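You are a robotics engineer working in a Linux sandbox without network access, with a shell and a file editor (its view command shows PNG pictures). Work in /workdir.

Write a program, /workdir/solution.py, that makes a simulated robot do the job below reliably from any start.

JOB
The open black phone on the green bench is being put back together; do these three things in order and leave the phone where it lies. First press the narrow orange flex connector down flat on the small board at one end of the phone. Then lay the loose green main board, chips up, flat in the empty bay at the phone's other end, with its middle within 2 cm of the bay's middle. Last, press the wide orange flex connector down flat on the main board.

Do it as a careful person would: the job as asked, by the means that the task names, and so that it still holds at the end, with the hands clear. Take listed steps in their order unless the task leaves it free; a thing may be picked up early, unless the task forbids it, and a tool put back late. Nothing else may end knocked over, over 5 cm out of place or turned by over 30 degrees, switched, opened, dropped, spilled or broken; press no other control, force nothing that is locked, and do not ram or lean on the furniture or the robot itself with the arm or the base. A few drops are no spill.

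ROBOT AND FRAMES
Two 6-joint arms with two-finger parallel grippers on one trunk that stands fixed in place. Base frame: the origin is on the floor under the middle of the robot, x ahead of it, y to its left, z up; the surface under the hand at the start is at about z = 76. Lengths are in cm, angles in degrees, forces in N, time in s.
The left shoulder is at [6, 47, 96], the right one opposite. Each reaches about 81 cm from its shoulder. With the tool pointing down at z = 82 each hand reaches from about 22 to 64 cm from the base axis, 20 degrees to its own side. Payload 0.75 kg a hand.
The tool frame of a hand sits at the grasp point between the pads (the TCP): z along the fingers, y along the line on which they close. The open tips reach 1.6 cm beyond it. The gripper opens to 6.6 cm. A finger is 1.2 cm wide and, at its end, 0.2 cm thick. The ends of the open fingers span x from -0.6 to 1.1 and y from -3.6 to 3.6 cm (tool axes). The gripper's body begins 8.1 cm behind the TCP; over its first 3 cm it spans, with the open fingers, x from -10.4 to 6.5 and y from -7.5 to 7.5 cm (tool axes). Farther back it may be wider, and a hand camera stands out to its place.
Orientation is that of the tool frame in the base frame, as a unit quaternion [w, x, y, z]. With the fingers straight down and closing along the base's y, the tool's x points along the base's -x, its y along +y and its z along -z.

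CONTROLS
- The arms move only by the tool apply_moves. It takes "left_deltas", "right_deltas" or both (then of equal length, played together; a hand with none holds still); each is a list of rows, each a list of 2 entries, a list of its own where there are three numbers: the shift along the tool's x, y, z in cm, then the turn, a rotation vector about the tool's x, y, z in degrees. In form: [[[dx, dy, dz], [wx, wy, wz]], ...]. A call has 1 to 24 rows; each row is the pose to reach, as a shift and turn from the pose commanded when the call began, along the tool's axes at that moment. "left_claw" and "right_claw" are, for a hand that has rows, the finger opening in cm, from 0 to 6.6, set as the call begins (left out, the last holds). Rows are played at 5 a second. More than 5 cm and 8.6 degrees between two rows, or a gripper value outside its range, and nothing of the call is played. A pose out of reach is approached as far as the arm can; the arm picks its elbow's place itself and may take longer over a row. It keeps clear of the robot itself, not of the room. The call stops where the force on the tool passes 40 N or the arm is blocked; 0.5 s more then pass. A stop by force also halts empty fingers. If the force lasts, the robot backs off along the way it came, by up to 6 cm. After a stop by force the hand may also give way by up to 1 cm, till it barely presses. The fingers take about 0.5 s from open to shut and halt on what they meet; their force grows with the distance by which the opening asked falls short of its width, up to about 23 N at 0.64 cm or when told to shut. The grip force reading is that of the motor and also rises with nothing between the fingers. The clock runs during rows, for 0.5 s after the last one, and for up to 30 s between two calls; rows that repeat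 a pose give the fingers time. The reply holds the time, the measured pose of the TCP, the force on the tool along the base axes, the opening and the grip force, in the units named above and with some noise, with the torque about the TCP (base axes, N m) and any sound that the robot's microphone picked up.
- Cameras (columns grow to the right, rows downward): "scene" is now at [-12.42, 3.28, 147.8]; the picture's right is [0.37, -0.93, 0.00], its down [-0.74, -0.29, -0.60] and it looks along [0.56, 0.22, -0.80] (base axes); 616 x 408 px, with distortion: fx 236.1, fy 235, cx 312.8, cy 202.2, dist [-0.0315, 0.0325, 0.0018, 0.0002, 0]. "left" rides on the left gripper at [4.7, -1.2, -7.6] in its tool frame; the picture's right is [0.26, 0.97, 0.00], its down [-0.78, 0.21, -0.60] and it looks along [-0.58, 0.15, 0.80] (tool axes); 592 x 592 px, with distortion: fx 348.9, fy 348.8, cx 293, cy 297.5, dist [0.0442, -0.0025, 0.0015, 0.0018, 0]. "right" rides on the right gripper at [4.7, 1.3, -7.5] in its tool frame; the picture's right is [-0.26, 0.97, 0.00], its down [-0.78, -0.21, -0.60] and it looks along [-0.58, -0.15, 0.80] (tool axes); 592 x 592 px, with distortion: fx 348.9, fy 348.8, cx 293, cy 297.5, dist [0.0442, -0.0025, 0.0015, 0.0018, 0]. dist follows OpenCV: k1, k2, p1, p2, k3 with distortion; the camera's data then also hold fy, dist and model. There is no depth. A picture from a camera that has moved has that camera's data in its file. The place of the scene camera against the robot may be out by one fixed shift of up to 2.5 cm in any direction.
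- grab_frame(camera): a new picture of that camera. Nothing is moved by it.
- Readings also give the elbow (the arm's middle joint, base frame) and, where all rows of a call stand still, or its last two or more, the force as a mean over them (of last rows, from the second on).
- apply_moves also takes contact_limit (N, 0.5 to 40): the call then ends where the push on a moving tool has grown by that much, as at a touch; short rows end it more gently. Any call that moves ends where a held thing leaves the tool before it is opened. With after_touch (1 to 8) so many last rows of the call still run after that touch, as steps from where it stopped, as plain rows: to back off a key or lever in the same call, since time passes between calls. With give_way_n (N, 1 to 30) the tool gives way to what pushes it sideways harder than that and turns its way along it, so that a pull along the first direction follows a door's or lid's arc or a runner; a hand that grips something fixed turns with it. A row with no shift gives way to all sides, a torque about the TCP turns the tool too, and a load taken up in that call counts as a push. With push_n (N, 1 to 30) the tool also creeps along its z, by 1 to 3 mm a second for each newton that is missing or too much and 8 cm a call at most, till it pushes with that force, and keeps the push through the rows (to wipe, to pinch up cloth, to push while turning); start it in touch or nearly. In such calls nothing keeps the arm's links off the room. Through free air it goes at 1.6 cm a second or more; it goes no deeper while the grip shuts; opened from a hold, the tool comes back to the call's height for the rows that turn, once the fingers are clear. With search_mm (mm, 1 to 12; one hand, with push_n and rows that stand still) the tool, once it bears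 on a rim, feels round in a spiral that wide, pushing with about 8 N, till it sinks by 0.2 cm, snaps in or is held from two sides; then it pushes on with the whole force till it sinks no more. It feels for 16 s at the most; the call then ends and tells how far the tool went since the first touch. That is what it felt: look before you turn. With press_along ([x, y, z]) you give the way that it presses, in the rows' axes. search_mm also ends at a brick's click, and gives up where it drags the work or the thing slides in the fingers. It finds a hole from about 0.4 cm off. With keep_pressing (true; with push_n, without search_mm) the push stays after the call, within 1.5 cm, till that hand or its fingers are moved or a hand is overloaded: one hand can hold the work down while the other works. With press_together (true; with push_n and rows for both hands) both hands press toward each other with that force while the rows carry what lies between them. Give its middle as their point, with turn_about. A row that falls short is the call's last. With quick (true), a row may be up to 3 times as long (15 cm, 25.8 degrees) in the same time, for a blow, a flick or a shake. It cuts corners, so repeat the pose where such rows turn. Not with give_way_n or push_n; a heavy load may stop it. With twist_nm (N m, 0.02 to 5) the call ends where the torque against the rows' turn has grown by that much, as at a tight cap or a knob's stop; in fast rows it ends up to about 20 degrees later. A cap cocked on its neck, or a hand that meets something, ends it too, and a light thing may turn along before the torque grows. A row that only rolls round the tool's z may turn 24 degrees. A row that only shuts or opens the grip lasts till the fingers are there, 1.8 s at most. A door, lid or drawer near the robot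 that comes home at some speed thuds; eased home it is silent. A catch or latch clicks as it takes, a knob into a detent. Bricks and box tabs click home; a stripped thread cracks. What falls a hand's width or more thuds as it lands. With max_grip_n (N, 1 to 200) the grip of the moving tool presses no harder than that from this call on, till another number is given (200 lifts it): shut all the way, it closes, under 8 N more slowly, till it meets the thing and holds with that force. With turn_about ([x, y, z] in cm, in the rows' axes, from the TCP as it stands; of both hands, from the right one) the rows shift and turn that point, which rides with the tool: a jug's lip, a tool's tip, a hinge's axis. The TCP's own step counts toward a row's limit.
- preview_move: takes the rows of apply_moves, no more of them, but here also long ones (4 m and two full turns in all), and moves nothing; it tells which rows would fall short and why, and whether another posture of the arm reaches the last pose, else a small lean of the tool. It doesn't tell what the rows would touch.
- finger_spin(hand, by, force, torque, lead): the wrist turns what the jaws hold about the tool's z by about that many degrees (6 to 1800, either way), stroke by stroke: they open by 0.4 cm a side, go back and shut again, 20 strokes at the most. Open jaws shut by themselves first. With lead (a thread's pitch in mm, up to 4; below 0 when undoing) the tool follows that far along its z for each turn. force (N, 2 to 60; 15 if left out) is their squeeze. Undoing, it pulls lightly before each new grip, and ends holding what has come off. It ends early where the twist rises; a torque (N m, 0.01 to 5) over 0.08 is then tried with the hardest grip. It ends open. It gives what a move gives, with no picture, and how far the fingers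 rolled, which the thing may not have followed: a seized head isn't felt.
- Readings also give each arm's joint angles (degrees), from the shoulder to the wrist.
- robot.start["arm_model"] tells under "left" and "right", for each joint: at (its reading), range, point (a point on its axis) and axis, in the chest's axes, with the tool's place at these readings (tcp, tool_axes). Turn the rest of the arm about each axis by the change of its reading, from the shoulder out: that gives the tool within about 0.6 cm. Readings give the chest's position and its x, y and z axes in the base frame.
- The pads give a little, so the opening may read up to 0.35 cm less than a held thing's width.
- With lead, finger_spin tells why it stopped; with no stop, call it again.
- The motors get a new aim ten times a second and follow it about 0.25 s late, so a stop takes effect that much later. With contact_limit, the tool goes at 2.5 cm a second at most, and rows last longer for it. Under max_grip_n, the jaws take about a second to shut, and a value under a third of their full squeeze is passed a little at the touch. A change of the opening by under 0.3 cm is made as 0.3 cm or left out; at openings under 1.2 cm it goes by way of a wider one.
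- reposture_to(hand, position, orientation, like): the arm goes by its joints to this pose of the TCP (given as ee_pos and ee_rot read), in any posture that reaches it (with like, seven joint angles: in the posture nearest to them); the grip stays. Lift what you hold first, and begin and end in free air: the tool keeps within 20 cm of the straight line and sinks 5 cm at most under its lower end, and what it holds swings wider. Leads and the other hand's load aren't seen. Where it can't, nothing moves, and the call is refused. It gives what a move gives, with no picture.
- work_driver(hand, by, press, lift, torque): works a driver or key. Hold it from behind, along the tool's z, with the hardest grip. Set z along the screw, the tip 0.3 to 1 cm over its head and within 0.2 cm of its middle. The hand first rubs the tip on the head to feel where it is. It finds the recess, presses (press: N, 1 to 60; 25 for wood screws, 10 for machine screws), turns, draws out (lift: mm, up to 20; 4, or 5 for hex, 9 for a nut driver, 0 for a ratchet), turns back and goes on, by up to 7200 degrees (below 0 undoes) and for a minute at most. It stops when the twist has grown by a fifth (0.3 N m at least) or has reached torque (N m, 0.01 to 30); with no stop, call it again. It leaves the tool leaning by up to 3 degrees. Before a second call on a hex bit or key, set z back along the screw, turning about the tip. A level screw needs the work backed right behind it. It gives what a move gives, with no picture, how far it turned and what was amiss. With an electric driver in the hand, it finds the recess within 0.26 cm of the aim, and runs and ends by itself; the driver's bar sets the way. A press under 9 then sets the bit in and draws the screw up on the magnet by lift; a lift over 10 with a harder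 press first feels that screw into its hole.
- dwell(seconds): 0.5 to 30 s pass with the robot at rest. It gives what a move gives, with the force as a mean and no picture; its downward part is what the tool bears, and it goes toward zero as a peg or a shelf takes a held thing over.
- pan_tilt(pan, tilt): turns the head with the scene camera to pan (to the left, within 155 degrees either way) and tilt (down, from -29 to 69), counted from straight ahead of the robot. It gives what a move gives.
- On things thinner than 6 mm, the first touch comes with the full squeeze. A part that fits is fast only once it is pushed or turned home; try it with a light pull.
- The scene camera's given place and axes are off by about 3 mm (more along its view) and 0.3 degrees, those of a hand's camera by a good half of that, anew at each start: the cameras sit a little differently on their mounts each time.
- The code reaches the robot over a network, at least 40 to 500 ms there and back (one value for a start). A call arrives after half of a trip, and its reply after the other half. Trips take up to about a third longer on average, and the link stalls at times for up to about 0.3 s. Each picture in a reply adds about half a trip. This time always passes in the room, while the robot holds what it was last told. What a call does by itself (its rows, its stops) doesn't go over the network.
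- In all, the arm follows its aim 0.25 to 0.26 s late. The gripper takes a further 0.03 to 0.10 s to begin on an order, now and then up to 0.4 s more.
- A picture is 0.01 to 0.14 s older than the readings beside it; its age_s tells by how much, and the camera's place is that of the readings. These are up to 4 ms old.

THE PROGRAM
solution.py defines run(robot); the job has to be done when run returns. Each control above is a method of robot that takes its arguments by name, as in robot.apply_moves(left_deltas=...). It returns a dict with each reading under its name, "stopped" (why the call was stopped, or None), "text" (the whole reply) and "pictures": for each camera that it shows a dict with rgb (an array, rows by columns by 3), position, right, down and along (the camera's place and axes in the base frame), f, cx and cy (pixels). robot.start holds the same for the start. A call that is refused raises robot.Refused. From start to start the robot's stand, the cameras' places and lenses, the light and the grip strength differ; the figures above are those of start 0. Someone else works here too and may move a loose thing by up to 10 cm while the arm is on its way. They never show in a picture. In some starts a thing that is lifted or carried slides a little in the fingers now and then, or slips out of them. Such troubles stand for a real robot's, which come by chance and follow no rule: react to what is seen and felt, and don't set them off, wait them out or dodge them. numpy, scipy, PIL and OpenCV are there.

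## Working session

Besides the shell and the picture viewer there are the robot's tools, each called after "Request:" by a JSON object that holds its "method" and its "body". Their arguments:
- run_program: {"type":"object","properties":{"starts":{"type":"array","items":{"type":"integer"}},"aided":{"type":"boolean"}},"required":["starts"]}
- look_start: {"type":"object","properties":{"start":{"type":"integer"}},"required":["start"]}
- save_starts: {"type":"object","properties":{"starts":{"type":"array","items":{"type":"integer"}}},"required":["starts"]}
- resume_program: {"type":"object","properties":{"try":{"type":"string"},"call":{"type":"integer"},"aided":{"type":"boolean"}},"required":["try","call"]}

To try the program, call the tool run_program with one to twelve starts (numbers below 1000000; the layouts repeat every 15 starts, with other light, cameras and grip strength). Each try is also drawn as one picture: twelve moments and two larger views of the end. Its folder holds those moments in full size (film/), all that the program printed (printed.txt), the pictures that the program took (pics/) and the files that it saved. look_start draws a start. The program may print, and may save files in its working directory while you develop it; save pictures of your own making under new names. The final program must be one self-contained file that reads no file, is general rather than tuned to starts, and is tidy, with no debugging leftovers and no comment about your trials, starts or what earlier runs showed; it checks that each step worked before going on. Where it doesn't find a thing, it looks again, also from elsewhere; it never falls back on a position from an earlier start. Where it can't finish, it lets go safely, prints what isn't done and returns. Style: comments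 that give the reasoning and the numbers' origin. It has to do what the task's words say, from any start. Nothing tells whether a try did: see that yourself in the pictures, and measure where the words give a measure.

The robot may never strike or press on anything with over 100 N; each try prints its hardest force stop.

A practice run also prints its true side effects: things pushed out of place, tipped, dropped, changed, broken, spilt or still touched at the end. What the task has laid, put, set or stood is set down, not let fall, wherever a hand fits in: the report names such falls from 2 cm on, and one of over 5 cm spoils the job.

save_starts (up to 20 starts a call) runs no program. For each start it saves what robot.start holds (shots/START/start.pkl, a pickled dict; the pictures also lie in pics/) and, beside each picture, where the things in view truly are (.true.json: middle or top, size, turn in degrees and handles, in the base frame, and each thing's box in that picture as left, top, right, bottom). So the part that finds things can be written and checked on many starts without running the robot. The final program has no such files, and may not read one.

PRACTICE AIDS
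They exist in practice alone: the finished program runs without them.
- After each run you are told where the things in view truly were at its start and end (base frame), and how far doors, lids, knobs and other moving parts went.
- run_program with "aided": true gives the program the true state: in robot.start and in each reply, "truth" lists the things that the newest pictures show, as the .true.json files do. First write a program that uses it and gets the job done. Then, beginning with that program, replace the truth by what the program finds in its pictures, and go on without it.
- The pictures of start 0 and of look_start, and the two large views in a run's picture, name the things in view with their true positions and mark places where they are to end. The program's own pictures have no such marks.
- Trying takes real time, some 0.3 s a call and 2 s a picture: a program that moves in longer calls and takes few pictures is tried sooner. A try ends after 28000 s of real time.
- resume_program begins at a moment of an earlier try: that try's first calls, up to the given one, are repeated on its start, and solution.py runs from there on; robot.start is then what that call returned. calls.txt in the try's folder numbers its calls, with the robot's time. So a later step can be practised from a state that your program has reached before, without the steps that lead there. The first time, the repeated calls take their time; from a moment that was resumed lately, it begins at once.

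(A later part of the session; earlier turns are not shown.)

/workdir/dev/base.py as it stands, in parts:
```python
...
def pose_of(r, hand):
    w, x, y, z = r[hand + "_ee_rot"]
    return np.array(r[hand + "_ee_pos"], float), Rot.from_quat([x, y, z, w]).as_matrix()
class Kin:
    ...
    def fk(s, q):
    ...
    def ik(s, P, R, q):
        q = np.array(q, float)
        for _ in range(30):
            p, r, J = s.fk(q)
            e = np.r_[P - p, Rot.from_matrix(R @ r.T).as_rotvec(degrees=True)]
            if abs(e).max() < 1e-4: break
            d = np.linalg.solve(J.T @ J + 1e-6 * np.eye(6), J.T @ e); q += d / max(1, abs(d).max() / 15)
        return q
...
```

View /workdir/v/a.png

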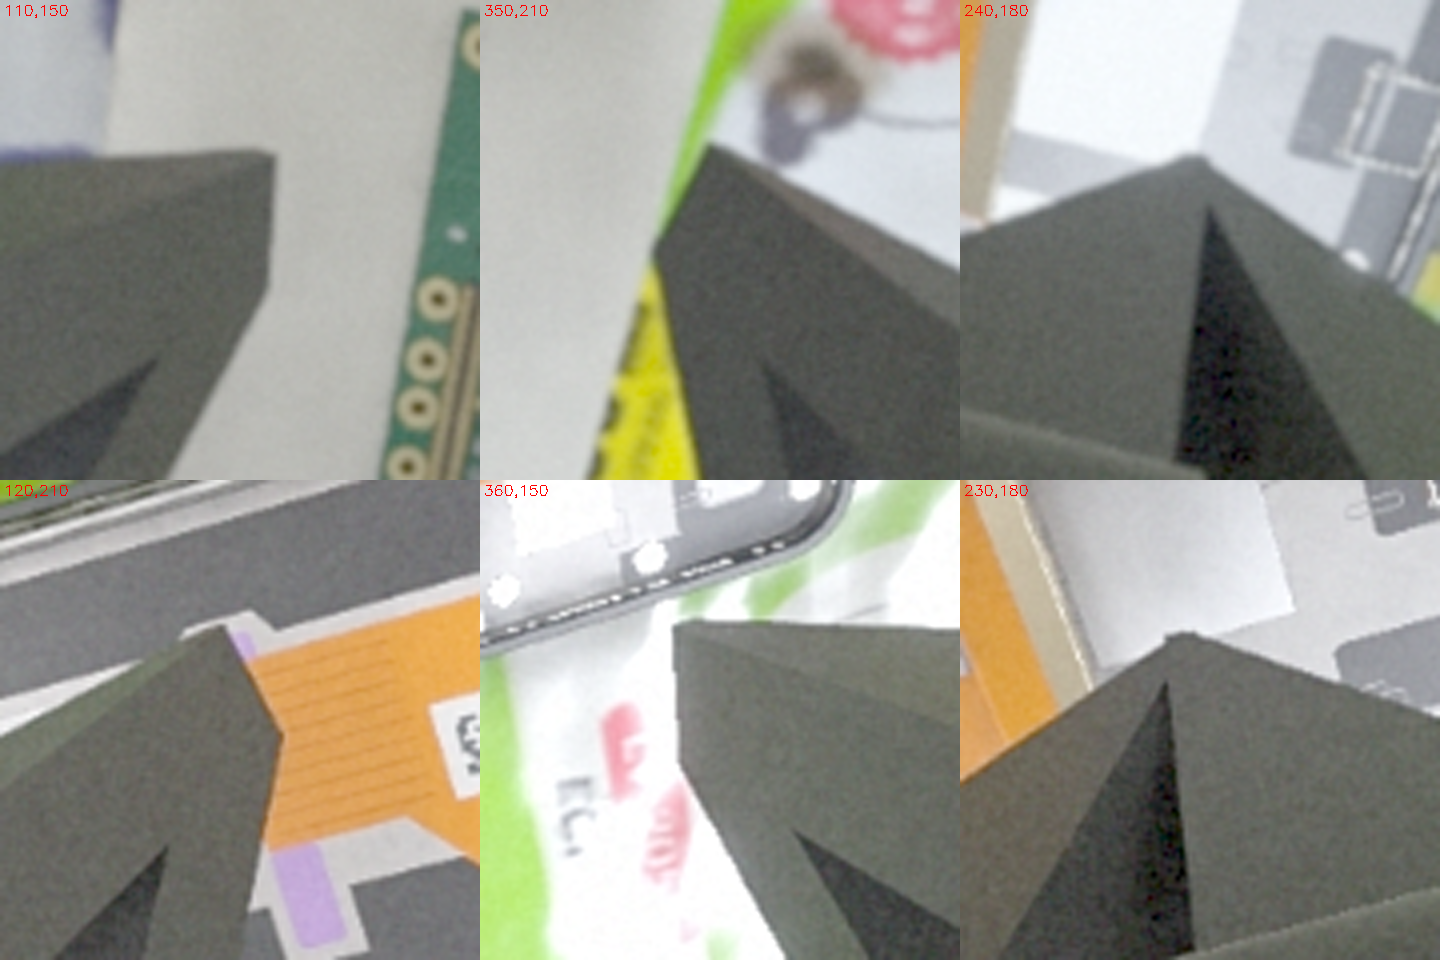

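```bash
cd /workdir; cat > dev/t1.py <<'E'
import sys;sys.path.insert(0,'dev')
from base import *
np.set_printoptions(precision=3)
for s in (0,1,6,7):
  d=pickle.load(open(f'shots/{s}/start.pkl','rb'))
  for h in ('left','right'):
    p,R=pose_of(d,h);c=d['pictures'][h]
    print(s,h,R.T@(c['position']-p),R.T@c['right'],R.T@c['along'],c['f'],c['cx'],c['cy'],c['dist'])
d=pickle.load(open(f'shots/6/start.pkl','rb'))
for h,pts in (('left',[(178.2,188.2,-1),(176.8,221,-1),(152,269,-1),(407.2,245.3,1),(393,271.5,1),(404.3,329,1)]),('right',[(175.8,246,-1),(190.2,273.8,-1),(179,329,-1),(408,185.6,1),(409.5,220,1),(436,269,1)])):
    p,R=pose_of(d,h);c=d['pictures'][h]
    K=np.array([[c['f'],0,c['cx']],[0,c['fy'],c['cy']],[0,0,1]])
    for u,v,sg in pts:
        x=cv2.undistortPoints(np.array([[[u,v]]],float),K,c['dist'])[0,0]
        ray=R.T@(x[0]*c['right']+x[1]*c['down']+c['along']);o=R.T@(c['position']-p)
        print(h,sg,o+ray*(sg*3.3-o[1])/ray[1], o+ray*(1.6-o[2])/ray[2])
E
python3 dev/t1.py
```

```text
0 left [ 4.81  -1.285 -7.475] [0.254 0.967 0.001] [-0.578  0.151  0.802] 348.9 293.0 297.5 [ 0.044 -0.003  0.002  0.002  0.   ]
0 right [ 4.735  1.344 -7.556] [-0.257  0.967  0.   ] [-0.577 -0.154  0.802] 348.9 293.0 297.5 [ 0.044 -0.003  0.002  0.002  0.   ]
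1 left [ 4.74  -1.229 -7.503] [ 0.256  0.967 -0.001] [-0.578  0.154  0.801] 348.9 293.0 297.5 [ 0.044 -0.003  0.002  0.002  0.   ]
1 right [ 4.693  1.334 -7.537] [-0.256  0.967 -0.001] [-0.578 -0.152  0.802] 348.9 293.0 297.5 [ 0.044 -0.003  0.002  0.002  0.   ]
6 left [ 4.75  -1.375 -7.501] [ 0.256  0.967 -0.002] [-0.575  0.154  0.803] 348.9 293.0 297.5 [ 0.044 -0.003  0.002  0.002  0.   ]
6 right [ 4.825  1.224 -7.564] [-0.255  0.967  0.001] [-0.576 -0.153  0.803] 348.9 293.0 297.5 [ 0.044 -0.003  0.002  0.002  0.   ]
7 left [ 4.717 -1.334 -7.506] [ 0.255  0.967 -0.001] [-0.576  0.153  0.803] 348.9 293.0 297.5 [ 0.044 -0.003  0.002  0.002  0.   ]
7 right [ 4.791  1.254 -7.565] [-0.258  0.966  0.001] [-0.578 -0.155  0.801] 348.9 293.0 297.5 [ 0.044 -0.003  0.002  0.002  0.   ]
left -1 [ 1.2   -3.3    0.921] [ 0.913 -3.455  1.6  ]
left -1 [ 0.284 -3.3    1.002] [-0.03  -3.436  1.6  ]
left -1 [ 0.045 -3.3   -0.978] [-1.815 -4.061  1.6  ]
left 1 [0.726 3.3   2.024] [0.905 3.092 1.6  ]
left 1 [-0.27   3.3    2.059] [-0.029  3.075  1.6  ]
left 1 [-0.761  3.3   -0.178] [-2.1    4.435  1.6  ]
right -1 [ 1.013 -3.3    1.465] [ 0.956 -3.368  1.6  ]
right -1 [ 0.034 -3.3    1.455] [-0.043 -3.373  1.6  ]
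right -1 [-0.413 -3.3   -0.584] [-2.052 -4.716  1.6  ]
right 1 [1.073 3.3   1.491] [1.027 3.325 1.6  ]
right 1 [0.055 3.3   1.567] [0.038 3.307 1.6  ]
right 1 [-0.16   3.3   -0.668] [-1.799  3.983  1.6  ]
```

```bash
cd /workdir; cat > dev/p1_geom.py <<'E'
import cv2
import numpy as np
from scipy.spatial.transform import Rotation

# ---------------------------------------------------------------- poses (4 x 4, cm)

UP = np.array([0.0, 0.0, 1.0])


def frame(position=(0, 0, 0), turn=(0, 0, 0)):
    """Pose from a position and a rotation vector in degrees, or a rotation matrix."""
    pose = np.eye(4)
    turn = np.asarray(turn, float)
    rotation = Rotation.from_rotvec(turn, degrees=True) if turn.ndim == 1 else Rotation.from_matrix(turn)
    pose[:3, :3], pose[:3, 3] = rotation.as_matrix(), position
    return pose


def inverse(pose):
    return np.linalg.inv(pose)


def carry(pose, points):
    return np.asarray(points, float) @ pose[:3, :3].T + pose[:3, 3]


def turn_of(pose):
    return Rotation.from_matrix(pose[:3, :3]).as_rotvec(degrees=True)


def yaw_of(pose):
    return np.degrees(np.arctan2(pose[1, 0], pose[0, 0]))


def tilt_of(pose):
    return np.degrees(np.arccos(np.clip(pose[2, 2], -1, 1)))


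def between(start, end, share):
    """The pose that lies this share of the straight way from start to end."""
    pose = start @ frame(turn=share * turn_of(inverse(start) @ end))
    pose[:3, 3] = start[:3, 3] + share * (end[:3, 3] - start[:3, 3])
    return pose


E
cat > dev/p2_vision.py <<'E'
# ---------------------------------------------------------------- what the things look like

DARK, PLATE, WHITE = (55, 55, 58), (185, 185, 188), (225, 225, 225)
ORANGE, GREEN, COPPER = (235, 130, 35), (25, 80, 55), (205, 135, 85)
AROUND = (160, 175, 130)  # a mean of bench cover, tile and bay: all lighter than phone and board


def box(x0, x1, y0, y1):
    return [(x0, y0), (x1, y0), (x1, y1), (x0, y1)]


def disc(x, y, radius):
    return [(x + radius * np.cos(a), y + radius * np.sin(a)) for a in np.arange(12) * np.pi / 6]


class Look:
    """A flat thing as patches (colour, height, outline), painted in order, and their edges."""

    def __init__(self, patches, spacing, rough=0):
        self.patches = patches
        self.half = np.abs(np.concatenate([outline for _, _, outline in patches])).max(axis=0)
        self.height = np.median([height for _, height, _ in patches])
        scale = 50
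        size = int(2 * scale * (self.half.max() + 1))
        owner = np.zeros((size, size), np.uint8)
        for number, (_, _, outline) in enumerate(patches, 1):
            cv2.fillPoly(owner, [np.round(np.array(outline) * scale + size / 2).astype(np.int32)], number)
        palette = np.array([AROUND] + [colour for colour, _, _ in patches], np.float32)
        self.painting, self.scale = palette[owner], scale

        def owner_at(point):
            column, row = np.round(point * scale + size / 2).astype(int)
            return owner[row, column]

        points, tangents, steps, self.ids = [], [], [], []
        for number, (_, height, outline) in enumerate(patches, 1):
            corners = np.array(outline, float)
            for side, (a, b) in enumerate(zip(corners, np.roll(corners, -1, axis=0))):
                length = np.linalg.norm(b - a)
                tangent = (b - a) / length
                across = 0.06 * np.array([-tangent[1], tangent[0]])
                count = max(1, int(length / spacing))
                for share in (np.arange(count) + 0.5) / count:
                    point = a + share * (b - a)
                    sides = owner_at(point + across), owner_at(point - across)
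                    step = palette[sides[0]] - palette[sides[1]]
                    if number > rough and max(sides) == number and np.linalg.norm(step) > 80:
                        points.append([*point, height])
                        tangents.append([*tangent, 0])
                        steps.append(step / np.linalg.norm(step))
                        self.ids.append((number - 1, side))
        self.points, self.tangents, self.steps = map(np.array, (points, tangents, steps))


PHONE = Look([
    (DARK, 0.8, [(-3.8, -7.5), (-3.1, -8.2), (3.1, -8.2), (3.8, -7.5),
                 (3.8, 7.5), (3.1, 8.2), (-3.1, 8.2), (-3.8, 7.5)]),
    (PLATE, 0.6, box(-3.5, 3.5, -6.2, 7.4)),
    (GREEN, 0.55, box(-3.25, 2.0, -7.9, -6.35)),
    (PLATE, 0.7, box(-0.38, 0.27, -7.95, -7.33)),
    (DARK, 0.4, [(-3.07, -5.47), (-1.87, -5.47), (-1.87, -2.22), (-2.06, -2.07),
                 (-2.06, -1.25), (-1.76, -1.06), (-1.76, 2.37), (-3.07, 2.37)]),
    (DARK, 0.4, [(1.97, -5.68), (2.98, -5.68), (2.98, 2.37), (1.27, 2.37), (1.27, -1.15),
                 (2.08, -1.15), (2.08, -2.17), (1.27, -2.17), (1.27, -2.55), (1.97, -3.14)]),
    (ORANGE, 0.42, [(-1.53, -1.94), (0.66, -1.94), (0.66, -0.24), (1.69, 0.64), (1.69, 2.9), (-1.53, 2.9)]),
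    (WHITE, 0.44, box(-0.48, 0.63, 0.40, 1.53)),
    (PLATE, 0.42, box(0.08, 0.48, 1.87, 2.9)),
    (ORANGE, 0.42, box(0.36, 1.55, -5.9, -4.66)),
    (DARK, 0.38, [(-3.5, 7.4), (1.2, 7.4), (1.2, 6.0), (3.5, 6.0), (3.5, 7.7), (-3.5, 7.7)]),
    (WHITE, 0.4, box(2.05, 2.87, 6.33, 7.15)),
], spacing=0.25, rough=3)

BOARD = Look([
    (GREEN, 0.08, [(-3.45, -2.25), (3.45, -2.25), (3.45, 2.25), (0.3, 2.25), (0.3, 1.43),
                   (-0.72, 1.43), (-0.72, 2.25), (-3.45, 2.25)]),
    (PLATE, 0.25, box(-3.02, -1.60, -1.20, -0.45)),
    (COPPER, 0.25, box(-1.96, -1.42, -0.31, 0.62)),
    (PLATE, 0.3, box(-2.92, -2.0, 1.03, 1.95)),
    (DARK, 0.3, disc(-2.47, 1.51, 0.33)),
    (PLATE, 0.25, box(-1.80, -0.88, 0.82, 2.03)),
    (PLATE, 0.25, box(-1.29, 2.65, -1.20, 0.50)),
    (COPPER, 0.25, box(-1.29, 1.95, -1.05, 0.50)),
    (PLATE, 0.25, box(-0.59, 0.33, 0.61, 1.37)),
    (COPPER, 0.25, box(0.53, 1.10, 0.72, 2.04)),
    (PLATE, 0.25, box(1.26, 2.72, 0.84, 2.02)),
], spacing=0.2)


# ---------------------------------------------------------------- pictures

class View:
    """A picture with its camera; 'hidden' marks the pixels that show the robot's own fingers."""

    def __init__(self, picture):
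        self.rgb = cv2.GaussianBlur(picture["rgb"].astype(np.float32), (0, 0), 0.7)
        self.pose = frame(picture["position"], np.array([picture[k] for k in ("right", "down", "along")]).T)
        self.focal = np.array([picture["f"], picture.get("fy", picture["f"])])
        self.centre = np.array([picture["cx"], picture["cy"]])
        self.dist = picture.get("dist", np.zeros(5))
        self.hidden = np.zeros(self.rgb.shape[:2], np.uint8)

    def project(self, points):
        """Pixels of base-frame points; those behind or far beside the camera land off the picture."""
        local = carry(inverse(self.pose), points)
        x, y = np.moveaxis(np.clip(local[..., :2] / np.maximum(local[..., 2:], 1e-3), -1.6, 1.6), -1, 0)
        k1, k2, p1, p2, k3 = self.dist
        r2 = x * x + y * y
        radial = 1 + r2 * (k1 + r2 * (k2 + r2 * k3))
        bent = np.stack([x * radial + 2 * p1 * x * y + p2 * (r2 + 2 * x * x),
                         y * radial + 2 * p2 * x * y + p1 * (r2 + 2 * y * y)], axis=-1)
        return bent * self.focal + self.centre

    def colours(self, pixels):
        return cv2.remap(self.rgb, pixels.astype(np.float32), None, cv2.INTER_LINEAR,
                         borderMode=cv2.BORDER_REPLICATE)

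    def shows(self, pixels):
        rows, columns = self.hidden.shape
        inside = np.all((pixels > 3) & (pixels < (columns - 4, rows - 4)), axis=-1)
        index = np.clip(np.round(pixels), 0, (columns - 1, rows - 1)).astype(int)
        return inside & (self.hidden[index[..., 1], index[..., 0]] == 0)

    def edge_offsets(self, pixels, normals, steps, reach):
        """How far along its normal each expected colour step lies, and how steep it is there."""
        offsets = np.arange(-reach - 1, reach + 1.01, 0.5)
        line = pixels[:, None] + offsets[None, :, None] * normals[:, None]
        beside = (normals[:, ::-1] * (1.5, -1.5))[:, None]
        profile = (self.colours(line - beside) + self.colours(line) + self.colours(line + beside)) / 3
        level = np.einsum("nmc,nc->nm", profile, steps)
        slope = (level[:, 2:] - level[:, :-2]) * self.shows(line[:, 1:-1])
        offsets = offsets[1:-1]
        peaks = (slope[:, 1:-1] >= slope[:, 2:]) & (slope[:, 1:-1] > slope[:, :-2])
        # The root keeps a strong edge further off from outbidding a fair one close by.
        merit = peaks * np.sqrt(np.maximum(slope[:, 1:-1], 0)) / (1 + (offsets[1:-1] / reach) ** 2)
        best, rows = merit.argmax(axis=1) + 1, np.arange(len(pixels))
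        before, top, after = slope[rows, best - 1], slope[rows, best], slope[rows, best + 1]
        fine = 0.25 * (after - before) / np.maximum(2 * top - before - after, 1e-6)
        return offsets[best] + np.clip(fine, -0.25, 0.25), top * (merit.max(axis=1) > 0)


def fit_edges(view, place, tangents, steps, spread, reaches):
    """Fit the parameters of place(parameters) -> edge points to the picture.

    spread is how far each parameter is expected to lie from zero; the search narrows through
    reaches (pixels). Returns the parameters, the share of the edge points in view that then lie
    on a fitting edge, and their number.
    """
    spread = np.append(spread, 0.5)  # one more: blur and glare widen what is light by a part of a pixel
    values = np.zeros(len(spread))
    lighter = np.clip(steps.sum(axis=1), -1, 1)
    for reach in reaches:
        points = place(values[:-1])
        pixels = view.project(points)
        normals = view.project(points + 0.01 * np.cross(UP, tangents)) - pixels
        along = view.project(points + 0.01 * tangents) - pixels
        along /= np.linalg.norm(along, axis=1, keepdims=True) + 1e-9
        normals -= along * np.sum(normals * along, axis=1, keepdims=True)
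        normals /= np.linalg.norm(normals, axis=1, keepdims=True) + 1e-9
        seen = view.shows(pixels)
        offsets, slopes = view.edge_offsets(pixels, normals, steps, reach)
        trust = seen * np.clip((slopes - 4) / 8, 0, 1)  # grain alone gives slopes up to 4 levels a pixel
        moved = [view.project(place(values[:-1] + nudge)) - pixels for nudge in 1e-3 * np.eye(len(values) - 1)]
        jacobian = np.column_stack([np.sum(m * normals, axis=1) / 1e-3 for m in moved] + [-lighter])
        offsets = offsets + values[-1] * lighter
        change = np.zeros(len(values))
        for width in (reach / 2, reach / 3, reach / 4, reach / 4):
            weights = trust / (1 + ((offsets - jacobian @ change) / width) ** 2) ** 2
            normal = jacobian.T @ (weights[:, None] * jacobian) + np.diag(spread ** -2.0)
            change = np.linalg.solve(normal, jacobian.T @ (weights * offsets) - values / spread ** 2)
        values += change
    misses = offsets - jacobian @ change
    good = (trust > 0.3) & (np.abs(misses) < 0.8)
    fit_edges.last = dict(pixels=pixels, normals=normals, misses=misses, good=good, seen=seen, trust=trust, cov=np.linalg.inv(normal), bias=values[-1], points=points)
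    return values[:-1], good.sum() / max(seen.sum(), 1), int(good.sum())


def refine(view, look, guess, shift=1.0, tilt=3.0, yaw=5.0, reaches=(12, 8, 5, 3, 2, 2)):
    """The pose near guess at which the look's edges fit the picture, with fit_edges' two scores."""
    def place(values):
        return carry(guess @ frame(values[:3], values[3:]), look.points)

    tangents = look.tangents @ guess[:3, :3].T
    values, share, count = fit_edges(view, place, tangents, look.steps, [shift] * 3 + [tilt, tilt, yaw], reaches)
    return guess @ frame(values[:3], values[3:]), share, count


E
cat > dev/cal1.py <<'E'
import pickle,sys
exec(open('dev/p1_geom.py').read()+open('dev/p2_vision.py').read())
np.set_printoptions(precision=3,suppress=True,linewidth=200)
d=pickle.load(open('dev/sfm3.pkl','rb'))
for name,look,T0,vs in (('phone',PHONE,frame([33,-2,76]),[0,1,2,3,4,5,6,7,8,12,13,14,15]),('board',BOARD,frame([32,14,77.2]),[9,10,11,12])):
    print(name,len(look.points))
    for v in vs:
        w=View(d['V'][v][2]); w.pose=frame(d['C'][v],d['R'][v].T)
        w.hidden=cv2.dilate(cv2.morphologyEx((w.rgb.max(2)<45).astype(np.uint8),cv2.MORPH_OPEN,np.ones((15,15))),np.ones((9,9)))
        T,s,n=refine(w,look,T0,reaches=(5,3,2,2))
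        E=inverse(T0)@T;L=fit_edges.last
        print(v,E[:3,3],turn_of(E),'%.2f'%s,n,'rms %.2f bias %.2f'%(np.std(L['misses'][L['good']]),L['bias']),np.sqrt(np.diag(L['cov']))[:6])
E
python3 dev/cal1.py
```

```text
phone 290
0 [ 0.006  0.001 -0.015] [ 0.014  0.05  -0.008] 0.93 269 rms 0.17 bias -0.07 [0.007 0.007 0.025 0.346 0.499 0.09 ]
1 [ 0.009  0.007 -0.014] [ 0.014 -0.145 -0.001] 0.80 173 rms 0.25 bias -0.21 [0.008 0.007 0.021 0.301 0.464 0.094]
2 [ 0.006  0.002 -0.007] [ 0.048  0.043 -0.001] 0.91 261 rms 0.19 bias -0.14 [0.005 0.006 0.016 0.215 0.357 0.072]
3 [ 0.011 -0.012 -0.019] [ 0.039 -0.303  0.021] 0.91 227 rms 0.21 bias -0.14 [0.005 0.007 0.017 0.23  0.431 0.083]
4 [ 0.008 -0.011 -0.014] [-0.049  0.132 -0.023] 0.88 205 rms 0.19 bias -0.12 [0.005 0.006 0.014 0.22  0.365 0.08 ]
5 [ 0.004 -0.001 -0.034] [-0.051 -0.126 -0.031] 0.87 251 rms 0.16 bias -0.03 [0.007 0.009 0.035 0.542 0.934 0.102]
6 [ 0.008  0.007 -0.003] [ 0.063  0.002 -0.093] 0.80 160 rms 0.12 bias -0.12 [0.006 0.009 0.029 0.527 0.806 0.093]
7 [ 0.004  0.002 -0.006] [ 0.066 -0.138 -0.024] 0.94 235 rms 0.15 bias -0.08 [0.005 0.007 0.019 0.307 0.65  0.086]
8 [ 0.005 -0.005 -0.011] [-0.16  -0.31  -0.015] 0.90 222 rms 0.20 bias -0.07 [0.004 0.006 0.019 0.358 0.58  0.083]
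12 [ 0.007 -0.002 -0.007] [-0.111 -0.297 -0.028] 0.81 153 rms 0.23 bias 0.12 [0.005 0.008 0.027 0.523 0.723 0.088]
13 [ 0.016 -0.01  -0.007] [0.197 0.12  0.072] 0.91 116 rms 0.26 bias 0.04 [0.007 0.011 0.02  0.543 0.421 0.202]
14 [ 0.012 -0.003  0.   ] [-0.15   0.003 -0.006] 0.93 190 rms 0.22 bias 0.08 [0.007 0.007 0.016 0.34  0.295 0.138]
15 [ 0.012 -0.002 -0.001] [-0.22   0.083 -0.019] 0.90 174 rms 0.23 bias 0.11 [0.007 0.007 0.016 0.299 0.342 0.126]
board 326
9 [ 0.003 -0.009  0.029] [-0.231 -0.429 -0.133] 0.88 288 rms 0.30 bias -0.20 [0.008 0.006 0.042 1.122 0.684 0.145]
10 [ 0.001 -0.007  0.061] [ 0.018 -0.208 -0.044] 0.79 257 rms 0.26 bias -0.30 [0.005 0.004 0.022 0.561 0.416 0.101]
11 [-0.007 -0.003  0.011] [ 0.015  0.452 -0.045] 0.89 290 rms 0.27 bias -0.09 [0.004 0.004 0.021 0.736 0.582 0.105]
12 [-0.026  0.085 -0.016] [ 0.548 -0.571 -0.283] 0.69 160 rms 0.33 bias -0.13 [0.01  0.048 0.058 0.427 0.497 0.311]
```

```bash
cd /workdir; python3 - <<'E'
s=open('dev/p2_vision.py').read()
s=s.replace("def fit_edges(view, place, tangents, steps, spread, reaches):","def fit_edges(view, place, tangents, sides, steps, spread, reaches):")
s=s.replace("view.project(points + 0.01 * np.cross(UP, tangents)) - pixels","view.project(points + 0.01 * sides) - pixels")
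s=s.replace("""    values, share, count = fit_edges(view, place, tangents, look.steps, [shift] * 3 + [tilt, tilt, yaw], reaches)
""","""    sides = np.cross(guess[:3, 2], tangents)
    values, share, count = fit_edges(view, place, tangents, sides, look.steps,
                                     [shift] * 3 + [tilt, tilt, yaw], reaches)
""")
open('dev/p2_vision.py','w').write(s)
E
cat > dev/cal2.py <<'E'
import pickle,sys
exec(open('dev/p1_geom.py').read()+open('dev/p2_vision.py').read())
from scipy.optimize import least_squares
np.set_printoptions(precision=3,suppress=True,linewidth=200)
def tool(r,h):
    w,x,y,z=r[h+'_ee_rot'];return frame(r[h+'_ee_pos'],Rotation.from_quat([x,y,z,w]).as_matrix())
def edges(m,width):
    xa,xb,xc,xd,yd,ya=m
    P,T,S=[],[],[]
    for sg in(-1,1):
        for a,b,s,n in (((xa,0,1.6),(xb,0,1.6),(0,1,0),8),((xb,0,1.6),(xc,0,-1),(0,1,0),16),((xa,ya,1.6),(xd,yd,-1),(-1,0,0),16)):
            a,b=np.array(a,float),np.array(b,float)
            for t in (np.arange(n)+1)/(n+1):
                P.append((a+t*(b-a)+[0,width/2,0])*[1,sg,1]);T.append((b-a)*[1,sg,1]);S.append(np.array(s)*[1,sg,1])
    return np.array(P),np.array(T),np.array(S,float)
data=[]
for s in range(15):
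    d=pickle.load(open(f'shots/{s}/start.pkl','rb'))
    for h in('left','right'):
        w=View(d['pictures'][h]);w.pose=inverse(tool(d,h))@w.pose;data.append((s,h,w,6.6))
m=np.array([.97,0,-.35,1.9,1.2,.13])
step=-np.ones(3)/3**.5
for it in range(5):
    obs=[];offs=[]
    for s,h,w,width in data:
        P,T,S=edges(m,width)
        v,sh,n=fit_edges(w,lambda x:P+x,T,S,np.tile(step,(len(P),1)),[.3]*3,(16,10,6) if it<2 else (12,8,5,3,2,2))
        L=fit_edges.last;ok=(L['trust']>.5)&(abs(L['misses'])<(8 if it<2 else 1.5))
        px=w.project(P+v)+L['normals']*L['misses'][:,None]
        obs.append((px,L['normals'],ok));offs.append(v)
        if it==4: print(s,h,v,'true cam',w.pose[:3,3]-v,'%.2f'%sh,n,'bias %.2f rms %.2f'%(L['bias'],np.std(L['misses'][L['good']])))
    def res(x):
        o=x[6:].reshape(-1,3);r=[]
        for (s,h,w,width),(px,nm,ok),v in zip(data,obs,o):
            P,_,_=edges(x[:6],width);r.append(np.sum((w.project(P+v)-px)*nm,1)[ok])
        return np.r_[np.concatenate(r),o.ravel()*3]
    x=least_squares(res,np.r_[m,np.ravel(offs)],loss='soft_l1',max_nfev=8).x;m=x[:6];print(m,x[6:].reshape(-1,3).mean(0),x[6:].reshape(-1,3).std(0))
E
time python3 dev/cal2.py
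```

```text
[ 0.812 -0.12  -0.593  1.621  2.098  0.233] [-0.002  0.024  0.043] [0.132 0.114 0.241]
[ 0.907 -0.166 -0.653  1.18   5.035 -1.314] [-0.005  0.022  0.08 ] [0.143 0.127 0.213]
[ 0.872 -0.136 -0.684  1.071  5.906 -1.073] [-0.008  0.033  0.031] [0.166 0.109 0.196]
[ 0.82  -0.139 -0.7    1.108  5.302 -0.636] [-0.01   0.032  0.034] [0.174 0.108 0.207]
0 left [ 0.081 -0.091  0.049] true cam [ 4.729 -1.194 -7.524] 0.55 39 bias -0.02 rms 0.21
0 right [ 0.176  0.064 -0.084] true cam [ 4.559  1.28  -7.472] 0.55 39 bias 0.07 rms 0.22
1 left [-0.136  0.072  0.214] true cam [ 4.876 -1.3   -7.717] 0.49 36 bias 0.01 rms 0.20
1 right [0.042 0.142 0.094] true cam [ 4.651  1.192 -7.631] 0.49 35 bias -0.06 rms 0.19
2 left [-0.129  0.111  0.1  ] true cam [ 4.762 -1.335 -7.592] 0.49 35 bias -0.11 rms 0.25
2 right [-0.177 -0.01   0.093] true cam [ 4.84   1.174 -7.648] 0.54 39 bias -0.08 rms 0.27
3 left [-0.173  0.144  0.294] true cam [ 4.9   -1.294 -7.756] 0.56 41 bias -0.24 rms 0.25
3 right [-0.464 -0.091  0.43 ] true cam [ 5.109  1.4   -7.998] 0.52 38 bias -0.25 rms 0.26
4 left [-0.183  0.163  0.489] true cam [ 4.843 -1.307 -7.998] 0.53 39 bias -0.16 rms 0.26
4 right [ 0.13   0.162 -0.123] true cam [ 4.481  1.062 -7.453] 0.56 40 bias 0.03 rms 0.28
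5 left [-0.112 -0.011  0.027] true cam [ 4.765 -1.233 -7.548] 0.54 38 bias -0.03 rms 0.22
5 right [-0.194 -0.127  0.003] true cam [ 4.885  1.311 -7.518] 0.53 38 bias -0.23 rms 0.25
6 left [ 0.019 -0.169  0.125] true cam [ 4.731 -1.206 -7.625] 0.54 38 bias -0.11 rms 0.26
6 right [ 0.14  -0.028 -0.107] true cam [ 4.686  1.252 -7.457] 0.59 42 bias 0.20 rms 0.27
7 left [-0.157 -0.135  0.163] true cam [ 4.875 -1.199 -7.669] 0.43 31 bias -0.06 rms 0.21
7 right [ 0.083  0.092 -0.105] true cam [ 4.707  1.162 -7.46 ] 0.55 39 bias -0.03 rms 0.23
8 left [ 0.139 -0.065 -0.135] true cam [ 4.538 -1.28  -7.341] 0.46 32 bias 0.06 rms 0.26
8 right [ 0.075  0.08  -0.162] true cam [ 4.716  1.115 -7.392] 0.55 39 bias 0.06 rms 0.23
9 left [ 0.086 -0.01   0.239] true cam [ 4.744 -1.21  -7.741] 0.53 39 bias -0.00 rms 0.27
9 right [ 0.07   0.118 -0.003] true cam [ 4.677  1.241 -7.551] 0.52 37 bias -0.05 rms 0.15
10 left [0.152 0.092 0.121] true cam [ 4.635 -1.261 -7.602] 0.54 38 bias -0.00 rms 0.17
10 right [-0.088  0.201 -0.194] true cam [ 4.726  1.132 -7.353] 0.58 41 bias -0.10 rms 0.28
11 left [-0.357  0.134  0.339] true cam [ 4.954 -1.368 -7.795] 0.51 37 bias -0.24 rms 0.33
11 right [ 0.246 -0.026 -0.429] true cam [ 4.407  1.205 -7.113] 0.46 32 bias 0.04 rms 0.25
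12 left [ 0.09  -0.166 -0.012] true cam [ 4.673 -1.143 -7.491] 0.55 39 bias -0.09 rms 0.27
12 right [0.128 0.14  0.126] true cam [ 4.65   1.114 -7.691] 0.55 39 bias -0.07 rms 0.26
13 left [ 0.144 -0.041 -0.026] true cam [ 4.512 -1.183 -7.485] 0.59 42 bias 0.02 rms 0.31
13 right [-0.157 -0.073  0.188] true cam [ 4.785  1.332 -7.761] 0.53 38 bias -0.16 rms 0.24
14 left [-0.006  0.201 -0.124] true cam [ 4.724 -1.315 -7.37 ] 0.54 38 bias 0.03 rms 0.20
14 right [ 0.2    0.038 -0.255] true cam [ 4.391  1.247 -7.317] 0.56 39 bias 0.13 rms 0.24
[ 0.688 -0.138 -0.698  1.278  3.87   0.45 ] [-0.009  0.03   0.043] [0.17  0.111 0.198]
real	0m51.203s
user	0m53.936s
sys	0m0.228s
```

```bash
cd /workdir; python3 - <<'E'
s=open('dev/cal2.py').read()
s=s.replace("step=-np","""w=data[12][2]
def r0(x):
    r=[]
    for sg,a,b in((-1,(174,187.5),(60,192.5)),(1,(409,246),(520,304))):
        px=w.project(np.array([[.97,sg*(3.3+x[2]),1.6],[x[0],sg*(3.3+x[1]),-1]])+[0,-.17,.08]);a=np.array(a);n=(np.array(b)-a)[::-1]*[1,-1];n=n/np.linalg.norm(n)
        r+=list((px-a)@n)
    return r
o=least_squares(r0,m[3:]);print(o.x,o.fun);m[3:]=o.x;m[2]=-.5
step=-np""").replace("(16,10,6) if it<2","(16,10,6,4) if it<2").replace("(8 if it<2","(4 if it<2")
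open('dev/cal2.py','w').write(s)
E
python3 dev/cal2.py
```

```text
[ 1.288  1.592 -0.265] [0.687 0.    1.005 0.   ]
[ 0.766 -0.132 -0.617  1.377  1.172  0.317] [-0.009  0.023  0.063] [0.169 0.129 0.193]
[ 0.818 -0.141 -0.628  1.36   1.273  0.208] [-0.008  0.023  0.015] [0.166 0.127 0.175]
[ 0.835 -0.126 -0.661  1.366  1.289  0.188] [-0.007  0.038  0.003] [0.164 0.107 0.182]
[ 0.836 -0.126 -0.672  1.366  1.299  0.196] [-0.007  0.037 -0.006] [0.165 0.107 0.185]
0 left [ 0.117 -0.135 -0.042] true cam [ 4.692 -1.15  -7.433] 0.78 62 bias -0.18 rms 0.25
0 right [ 0.152  0.063 -0.082] true cam [ 4.584  1.281 -7.474] 0.68 54 bias 0.10 rms 0.21
1 left [-0.103  0.026  0.118] true cam [ 4.843 -1.255 -7.621] 0.74 59 bias -0.07 rms 0.18
1 right [0.043 0.15  0.093] true cam [ 4.65   1.183 -7.63 ] 0.81 65 bias -0.18 rms 0.29
2 left [-0.149  0.114  0.088] true cam [ 4.781 -1.338 -7.579] 0.78 62 bias -0.25 rms 0.28
2 right [-0.124  0.053 -0.035] true cam [ 4.787  1.111 -7.519] 0.76 61 bias -0.10 rms 0.23
3 left [-0.208  0.15   0.298] true cam [ 4.936 -1.3   -7.76 ] 0.86 69 bias -0.18 rms 0.27
3 right [-0.41  -0.017  0.279] true cam [ 5.055  1.326 -7.847] 0.76 61 bias -0.15 rms 0.22
4 left [-0.177  0.147  0.453] true cam [ 4.838 -1.291 -7.962] 0.80 64 bias -0.32 rms 0.23
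4 right [ 0.131  0.175 -0.062] true cam [ 4.48   1.05  -7.514] 0.69 55 bias 0.14 rms 0.31
5 left [-0.109 -0.018  0.018] true cam [ 4.762 -1.226 -7.539] 0.85 68 bias -0.26 rms 0.24
5 right [-0.184 -0.089 -0.078] true cam [ 4.875  1.273 -7.438] 0.75 60 bias -0.13 rms 0.26
6 left [ 0.004 -0.171  0.121] true cam [ 4.746 -1.204 -7.622] 0.81 65 bias -0.16 rms 0.20
6 right [ 0.242  0.066 -0.258] true cam [ 4.583  1.159 -7.306] 0.72 58 bias -0.04 rms 0.35
7 left [-0.222 -0.13  -0.039] true cam [ 4.939 -1.204 -7.467] 0.76 61 bias -0.15 rms 0.20
7 right [ 0.068  0.091 -0.113] true cam [ 4.722  1.163 -7.451] 0.86 69 bias -0.16 rms 0.24
8 left [ 0.062 -0.04  -0.256] true cam [ 4.615 -1.305 -7.22 ] 0.75 60 bias -0.02 rms 0.23
8 right [ 0.06   0.079 -0.168] true cam [ 4.731  1.116 -7.386] 0.85 68 bias -0.03 rms 0.19
9 left [ 0.086 -0.015  0.224] true cam [ 4.744 -1.205 -7.726] 0.88 70 bias -0.25 rms 0.22
9 right [0.076 0.133 0.076] true cam [ 4.672  1.226 -7.63 ] 0.76 61 bias 0.13 rms 0.30
10 left [0.159 0.084 0.11 ] true cam [ 4.629 -1.253 -7.591] 0.79 63 bias -0.26 rms 0.23
10 right [-0.117  0.202 -0.188] true cam [ 4.754  1.132 -7.359] 0.88 70 bias 0.03 rms 0.24
11 left [-0.348  0.091  0.22 ] true cam [ 4.946 -1.325 -7.676] 0.76 61 bias -0.08 rms 0.20
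11 right [ 0.196 -0.031 -0.407] true cam [ 4.457  1.21  -7.135] 0.56 45 bias 0.45 rms 0.21
12 left [ 0.083 -0.178  0.058] true cam [ 4.679 -1.131 -7.56 ] 0.76 61 bias 0.14 rms 0.32
12 right [0.121 0.142 0.114] true cam [ 4.657  1.111 -7.678] 0.86 69 bias -0.28 rms 0.20
13 left [ 0.14  -0.045 -0.03 ] true cam [ 4.515 -1.179 -7.481] 0.85 68 bias -0.13 rms 0.23
13 right [-0.103 -0.006  0.048] true cam [ 4.731  1.265 -7.621] 0.78 62 bias -0.25 rms 0.25
14 left [-0.014  0.199 -0.135] true cam [ 4.731 -1.313 -7.359] 0.85 68 bias -0.16 rms 0.23
14 right [ 0.21   0.042 -0.277] true cam [ 4.38   1.243 -7.294] 0.86 69 bias -0.30 rms 0.28
[ 0.833 -0.131 -0.681  1.363  1.311  0.209] [-0.007  0.038 -0.005] [0.167 0.106 0.189]
```

```bash
cd /workdir; cat > dev/cal2b.py <<'E'
src=open('dev/cal2.py').read()
exec(src[:src.index('m=np.array([.97')])
m=np.array([0.833,-0.131,-0.681,1.363,1.311,0.209]);step=-np.ones(3)/3**.5
M={'left':[],'right':[]}
for s,h,w,width in data:
    P,T,S=edges(m,width)
    v,sh,n=fit_edges(w,lambda x:P+x,T,S,np.tile(step,(len(P),1)),[.3]*3,(16,12,12,8,8,5,4))
    L=fit_edges.last;M[h].append(np.where(L['trust']>.5,L['misses'],np.nan))
np.set_printoptions(precision=1)
for h in M:
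    a=np.nanmedian(M[h],0).reshape(2,-1);print(h);print(a[:,:8]);print(a[:,8:24]);print(a[:,24:])
E
python3 dev/cal2b.py
```

```text
left
[[-0.3 -0.3 -0.4 -0.4 -0.4 -0.4 -0.6 -0.5]
 [ 0.2  0.1  0.2  0.2  0.2  0.2  0.1  0.2]]
[[-0.5 -0.1  0.2  0.3  0.6  0.9  1.2  1.4  1.8  2.1  2.4  2.8  2.8  3.3  3.6  3.8]
 [-0.  -0.1 -0.1 -0.1 -0.1 -0.  -0.  -0.  -0.1 -0.1 -0.1 -0.  -0.  -0.  -0.   0.1]]
[[-0.1 -0.1 -0.1 -0.1  0.1 -0.1 -0.2 -0.1 -0.1  0.  -0.1 -0.1 -0.1 -0.1 -0.1 -0.1]
 [ 0.1  0.1  0.1  0.   0.   0.1  0.1  0.1  0.1  0.1  0.1  0.   0.  -0.   0.   0.1]]
right
[[ 0.1  0.2  0.2  0.2  0.2  0.2  0.3  0.2]
 [-0.2 -0.2 -0.4 -0.4 -0.4 -0.6 -0.7 -0.6]]
[[-0.1 -0.  -0.   0.  -0.  -0.1 -0.1 -0.1 -0.  -0.  -0.1 -0.1 -0.1 -0.1 -0.2 -0.1]
 [-0.6 -0.1  0.1  0.3  0.6  0.7  1.   1.3  1.6  1.9  2.2  2.5  2.7  3.   3.5  3.7]]
[[-0.  -0.  -0.   0.   0.1  0.1  0.1  0.1  0.   0.1  0.1  0.1  0.1  0.   0.1  0.1]
 [-0.  -0.1 -0.2 -0.  -0.1 -0.1 -0.  -0.1 -0.2 -0.2 -0.1 -0.2 -0.1 -0.3 -0.1 -0.3]]
```

```bash
cd /workdir; python3 - <<'E'
s=open('dev/cal2.py').read()
s=s.replace("xa,xb,xc,xd,yd,ya=m","xa,xb,xc,xd,yd,ya,yc,zb=m").replace("(xc,0,-1)","(xc,yc,-1)").replace("(xb,0,1.6)","(xb,0,zb)")
a=s.index("m=np.array([.97");b=s.index("step=-np")
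s=s[:a]+"m=np.array([0.9,-0.05,-0.5,1.363,1.311,0.209,0.1,1.6])\n"+s[b:]
s=s.replace("x[6:]","x[8:]").replace("x[:6]","x[:8]").replace("(16,10,6,4) if","(16,12,10,8,6) if").replace("(4 if it<2","(6 if it<2").replace("o.ravel()*3","o.ravel()*1,o.mean(0)*100").replace("max_nfev=8","max_nfev=12")
open('dev/cal2.py','w').write(s)
E
python3 dev/cal2.py
```

```text
[ 0.769 -0.113 -0.97   1.307  1.428  0.327  0.228  1.587] [-0.     0.031 -0.049] [0.173 0.111 0.199]
[ 0.769 -0.125 -1.054  1.312  1.424  0.345  0.251  1.589] [-0.     0.031 -0.03 ] [0.173 0.111 0.194]
[ 0.779 -0.143 -1.062  1.318  1.43   0.351  0.247  1.597] [-0.     0.024  0.   ] [0.163 0.111 0.197]
[ 0.783 -0.152 -1.079  1.32   1.43   0.349  0.251  1.609] [-0.     0.024  0.006] [0.163 0.111 0.195]
0 left [ 0.102 -0.094  0.037] true cam [ 4.708 -1.191 -7.512] 1.00 80 bias -0.20 rms 0.25
0 right [ 0.162  0.051 -0.085] true cam [ 4.573  1.293 -7.471] 0.72 58 bias 0.15 rms 0.28
1 left [-0.12   0.067  0.206] true cam [ 4.86  -1.296 -7.709] 0.97 78 bias -0.05 rms 0.20
1 right [0.057 0.143 0.082] true cam [ 4.636  1.191 -7.62 ] 0.97 78 bias -0.20 rms 0.20
2 left [-0.144  0.122  0.091] true cam [ 4.776 -1.346 -7.583] 0.81 65 bias -0.03 rms 0.30
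2 right [-0.155 -0.003  0.087] true cam [ 4.818  1.167 -7.641] 0.97 78 bias -0.12 rms 0.31
3 left [-0.205  0.159  0.303] true cam [ 4.932 -1.309 -7.765] 0.97 78 bias -0.05 rms 0.37
3 right [-0.455 -0.085  0.415] true cam [ 5.1    1.394 -7.984] 0.99 79 bias -0.28 rms 0.32
4 left [-0.175  0.164  0.481] true cam [ 4.835 -1.307 -7.99 ] 0.97 78 bias -0.27 rms 0.13
4 right [ 0.155  0.167 -0.119] true cam [ 4.456  1.057 -7.457] 0.90 72 bias -0.14 rms 0.27
5 left [-0.098 -0.01   0.01 ] true cam [ 4.75  -1.234 -7.531] 0.96 77 bias -0.25 rms 0.18
5 right [-0.203 -0.129  0.003] true cam [ 4.893  1.312 -7.519] 0.97 78 bias -0.07 rms 0.24
6 left [ 0.014 -0.164  0.124] true cam [ 4.736 -1.211 -7.625] 0.94 75 bias -0.07 rms 0.21
6 right [ 0.204 -0.008 -0.048] true cam [ 4.622  1.233 -7.516] 0.72 58 bias 0.02 rms 0.19
7 left [-0.231 -0.104  0.007] true cam [ 4.948 -1.23  -7.513] 0.99 79 bias -0.13 rms 0.19
7 right [ 0.081  0.085 -0.112] true cam [ 4.709  1.17  -7.453] 0.95 76 bias -0.14 rms 0.26
8 left [ 0.083 -0.03  -0.303] true cam [ 4.594 -1.314 -7.173] 0.94 75 bias -0.17 rms 0.16
8 right [ 0.07   0.073 -0.172] true cam [ 4.72   1.121 -7.383] 1.00 80 bias 0.02 rms 0.26
9 left [ 0.096 -0.007  0.227] true cam [ 4.734 -1.213 -7.728] 0.97 78 bias -0.22 rms 0.19
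9 right [ 0.098  0.123 -0.003] true cam [ 4.65   1.236 -7.55 ] 0.93 74 bias -0.24 rms 0.29
10 left [0.175 0.091 0.107] true cam [ 4.612 -1.26  -7.589] 0.95 76 bias -0.19 rms 0.17
10 right [-0.105  0.197 -0.192] true cam [ 4.742  1.136 -7.355] 1.00 80 bias 0.12 rms 0.18
11 left [-0.117 -0.125 -0.266] true cam [ 4.714 -1.109 -7.19 ] 0.55 44 bias 0.28 rms 0.16
11 right [ 0.184 -0.073 -0.33 ] true cam [ 4.469  1.252 -7.212] 0.66 53 bias 0.51 rms 0.19
12 left [ 0.104 -0.168 -0.012] true cam [ 4.659 -1.141 -7.49 ] 0.96 77 bias -0.20 rms 0.27
12 right [0.133 0.135 0.115] true cam [ 4.645  1.119 -7.68 ] 0.95 76 bias -0.26 rms 0.21
13 left [ 0.155 -0.036 -0.032] true cam [ 4.501 -1.187 -7.479] 1.00 80 bias -0.08 rms 0.22
13 right [-0.132 -0.065  0.186] true cam [ 4.76   1.323 -7.76 ] 0.96 77 bias -0.22 rms 0.30
14 left [-0.005  0.208 -0.12 ] true cam [ 4.723 -1.322 -7.374] 0.97 78 bias 0.05 rms 0.24
14 right [ 0.221  0.033 -0.266] true cam [ 4.369  1.251 -7.306] 0.99 79 bias -0.12 rms 0.29
[ 0.784 -0.155 -1.084  1.323  1.424  0.351  0.251  1.615] [-0.     0.024  0.009] [0.163 0.111 0.196]
```

```bash
cd /workdir; cat > dev/t2.py <<'E'
import sys;sys.path.insert(0,'dev')
from base import *
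log=pickle.load(open('runs/003_start2/log.pkl','rb'))
h='left';k=Kin(log[0],h)
E=[];T=[];FK=[]
for r in log[3:]:
    if r['pictures']: continue
    q=np.array(r[h+'_joint angles'])[k.use];p,R=pose_of(r,h)
    P,Q,J=k.fk(q);FK.append(np.r_[P-p,Rot.from_matrix(Q@R.T).as_rotvec(degrees=True)])
    e=k.ik(*r['cmd'][h],q)-k.ik(p,R,q)
    Js=J.copy();Js[:3]*=180/np.pi/100
    tau=Js.T@np.r_[r[h+'_contact_force'],r[h+'_wrist_torque']]
    E.append(e);T.append(tau)
E=np.array(E);T=np.array(T)
print('fk err',np.mean(FK,0),np.std(FK,0))
for j in range(6):
    c=np.polyfit(E[:,j],T[:,j],1);print(j,'Nm/deg %.3f'%c[0],'Nm/rad %.1f'%(c[0]*57.3),'off %.2f'%c[1],'corr %.2f'%np.corrcoef(E[:,j],T[:,j])[0,1],'tau range',T[:,j].min(),T[:,j].max())
print(q);print(J)
E
python3 dev/t2.py
```

```text
fk err [-0.01 -0.   -0.01 -0.    0.01 -0.  ] [0.03 0.02 0.03 0.06 0.06 0.06]
0 Nm/deg -0.380 Nm/rad -21.8 off 0.02 corr -0.15 tau range -0.6165136589820457 0.539558459063091
1 Nm/deg -0.260 Nm/rad -14.9 off 0.12 corr -0.11 tau range -3.0508731123042794 3.2955055804417075
2 Nm/deg -6.613 Nm/rad -378.9 off 2.77 corr -0.41 tau range -6.273726071366726 6.8399013674488245
3 Nm/deg -0.113 Nm/rad -6.5 off 0.10 corr -0.14 tau range -0.28759031705739624 0.23126049355358902
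4 Nm/deg -2.974 Nm/rad -170.4 off -0.03 corr -0.29 tau range -4.6597862150458145 4.3047917099143715
5 Nm/deg -0.064 Nm/rad -3.7 off 0.01 corr -0.37 tau range -0.0628962379567526 0.08747028935117442
[52.6 41.8 66.6 -0.4 71.8 52.3]
[[-0.73 -0.12 -0.31 -0.26 -0.21  0.  ]
 [-0.56  0.15  0.41 -0.2   0.28  0.  ]
 [-0.   -0.92 -0.5  -0.    0.    0.  ]
 [ 0.    0.79  0.79 -0.58  0.8  -0.  ]
 [ 0.    0.61  0.61  0.75  0.61 -0.01]
 [-1.    0.    0.    0.32  0.01  1.  ]]
```

```bash
cd /workdir; cat >> dev/t2.py <<'E'
W=np.array([np.r_[r[h+'_contact_force'],r[h+'_wrist_torque']] for r in log[3:] if not r['pictures']])
Wm=np.array([r.get(h+'_mean force',[np.nan]*3) for r in log[3:] if not r['pictures']])
A=np.c_[E,np.ones(len(E))];c=np.linalg.lstsq(A,W,rcond=None)[0];print(c);print('res',np.std(A@c-W,0),'tot',np.std(W,0))
print(np.c_[W[:,:3],Wm][:30])
print(np.linalg.inv(Js.T))
E
python3 dev/t2.py | tail -46
```

```text
 [ 0.    0.61  0.61  0.75  0.61 -0.01]
 [-1.    0.    0.    0.32  0.01  1.  ]]
[[ -1.43   3.63  -0.93  -0.02   0.01  -0.07]
 [ -6.53   8.44   3.03  -0.08  -0.08   0.01]
 [ 13.98 -17.47   4.28   0.03   0.02   0.02]
 [  0.07   0.57   0.21   0.1   -0.07  -0.04]
 [ 20.44 -24.87   2.32  -0.08  -0.02  -0.02]
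 [  6.63  -8.73   1.65   0.25   0.13  -0.07]
 [ -1.72   2.07   0.78  -0.08   0.05   0.03]]
res [3.78 4.91 1.17 0.21 0.17 0.03] tot [6.81 8.67 2.12 0.22 0.18 0.03]
[[ -8.3   11.4   -0.2   -8.78  12.45   0.22]
 [-10.8   16.3    0.2     nan    nan    nan]
 [-12.6   16.8   -0.3     nan    nan    nan]
 [  4.1   -6.5    3.6     nan    nan    nan]
 [ -8.5   10.6    0.      nan    nan    nan]
 [-11.8   14.2    0.4     nan    nan    nan]
 [  1.7   -2.8    3.2     nan    nan    nan]
 [  3.6   -3.2    3.4     nan    nan    nan]
 [-10.1   11.5    0.3     nan    nan    nan]
 [  6.8   -8.1    4.4     nan    nan    nan]
 [ -7.8    9.8   -0.4     nan    nan    nan]
 [ -7.8    8.4   -0.3     nan    nan    nan]
 [ -7.6   10.3   -0.5     nan    nan    nan]
 [ -9.9   13.1    2.8     nan    nan    nan]
 [ -5.8    7.7    0.      nan    nan    nan]
 [ -3.5    4.6   -1.9     nan    nan    nan]
 [ -6.8   10.5   -4.      nan    nan    nan]
 [  0.5   -1.7   -4.7     nan    nan    nan]
 [ 10.3  -13.2   -4.8     nan    nan    nan]
 [ 10.6  -14.5   -5.1     nan    nan    nan]
 [ 11.   -13.2   -3.6     nan    nan    nan]
 [ 10.6  -12.3   -4.9     nan    nan    nan]
 [ 14.9  -20.2   -2.5     nan    nan    nan]
 [ 14.3  -19.1   -2.9     nan    nan    nan]
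 [ -6.     8.     1.7     nan    nan    nan]
 [  2.1   -2.7    4.1     nan    nan    nan]
 [ -6.5    8.8    1.8     nan    nan    nan]
 [ -4.5    6.     1.3     nan    nan    nan]
 [-12.1   14.1    0.9     nan    nan    nan]
 [-14.8   18.2   -0.9     nan    nan    nan]]
[[-1.5   2.29 -4.25 -0.    1.96 -1.51]
 [-1.15 -2.99  5.57 -0.01 -2.58 -1.13]
 [ 0.   -1.25 -1.18  0.01  2.44 -0.02]
 [ 0.23  0.6  -1.11 -0.64  1.31  0.42]
 [-0.3   0.46 -0.85  0.84  1.   -0.57]
 [-0.    0.01 -0.01  0.    0.01  1.  ]]
```

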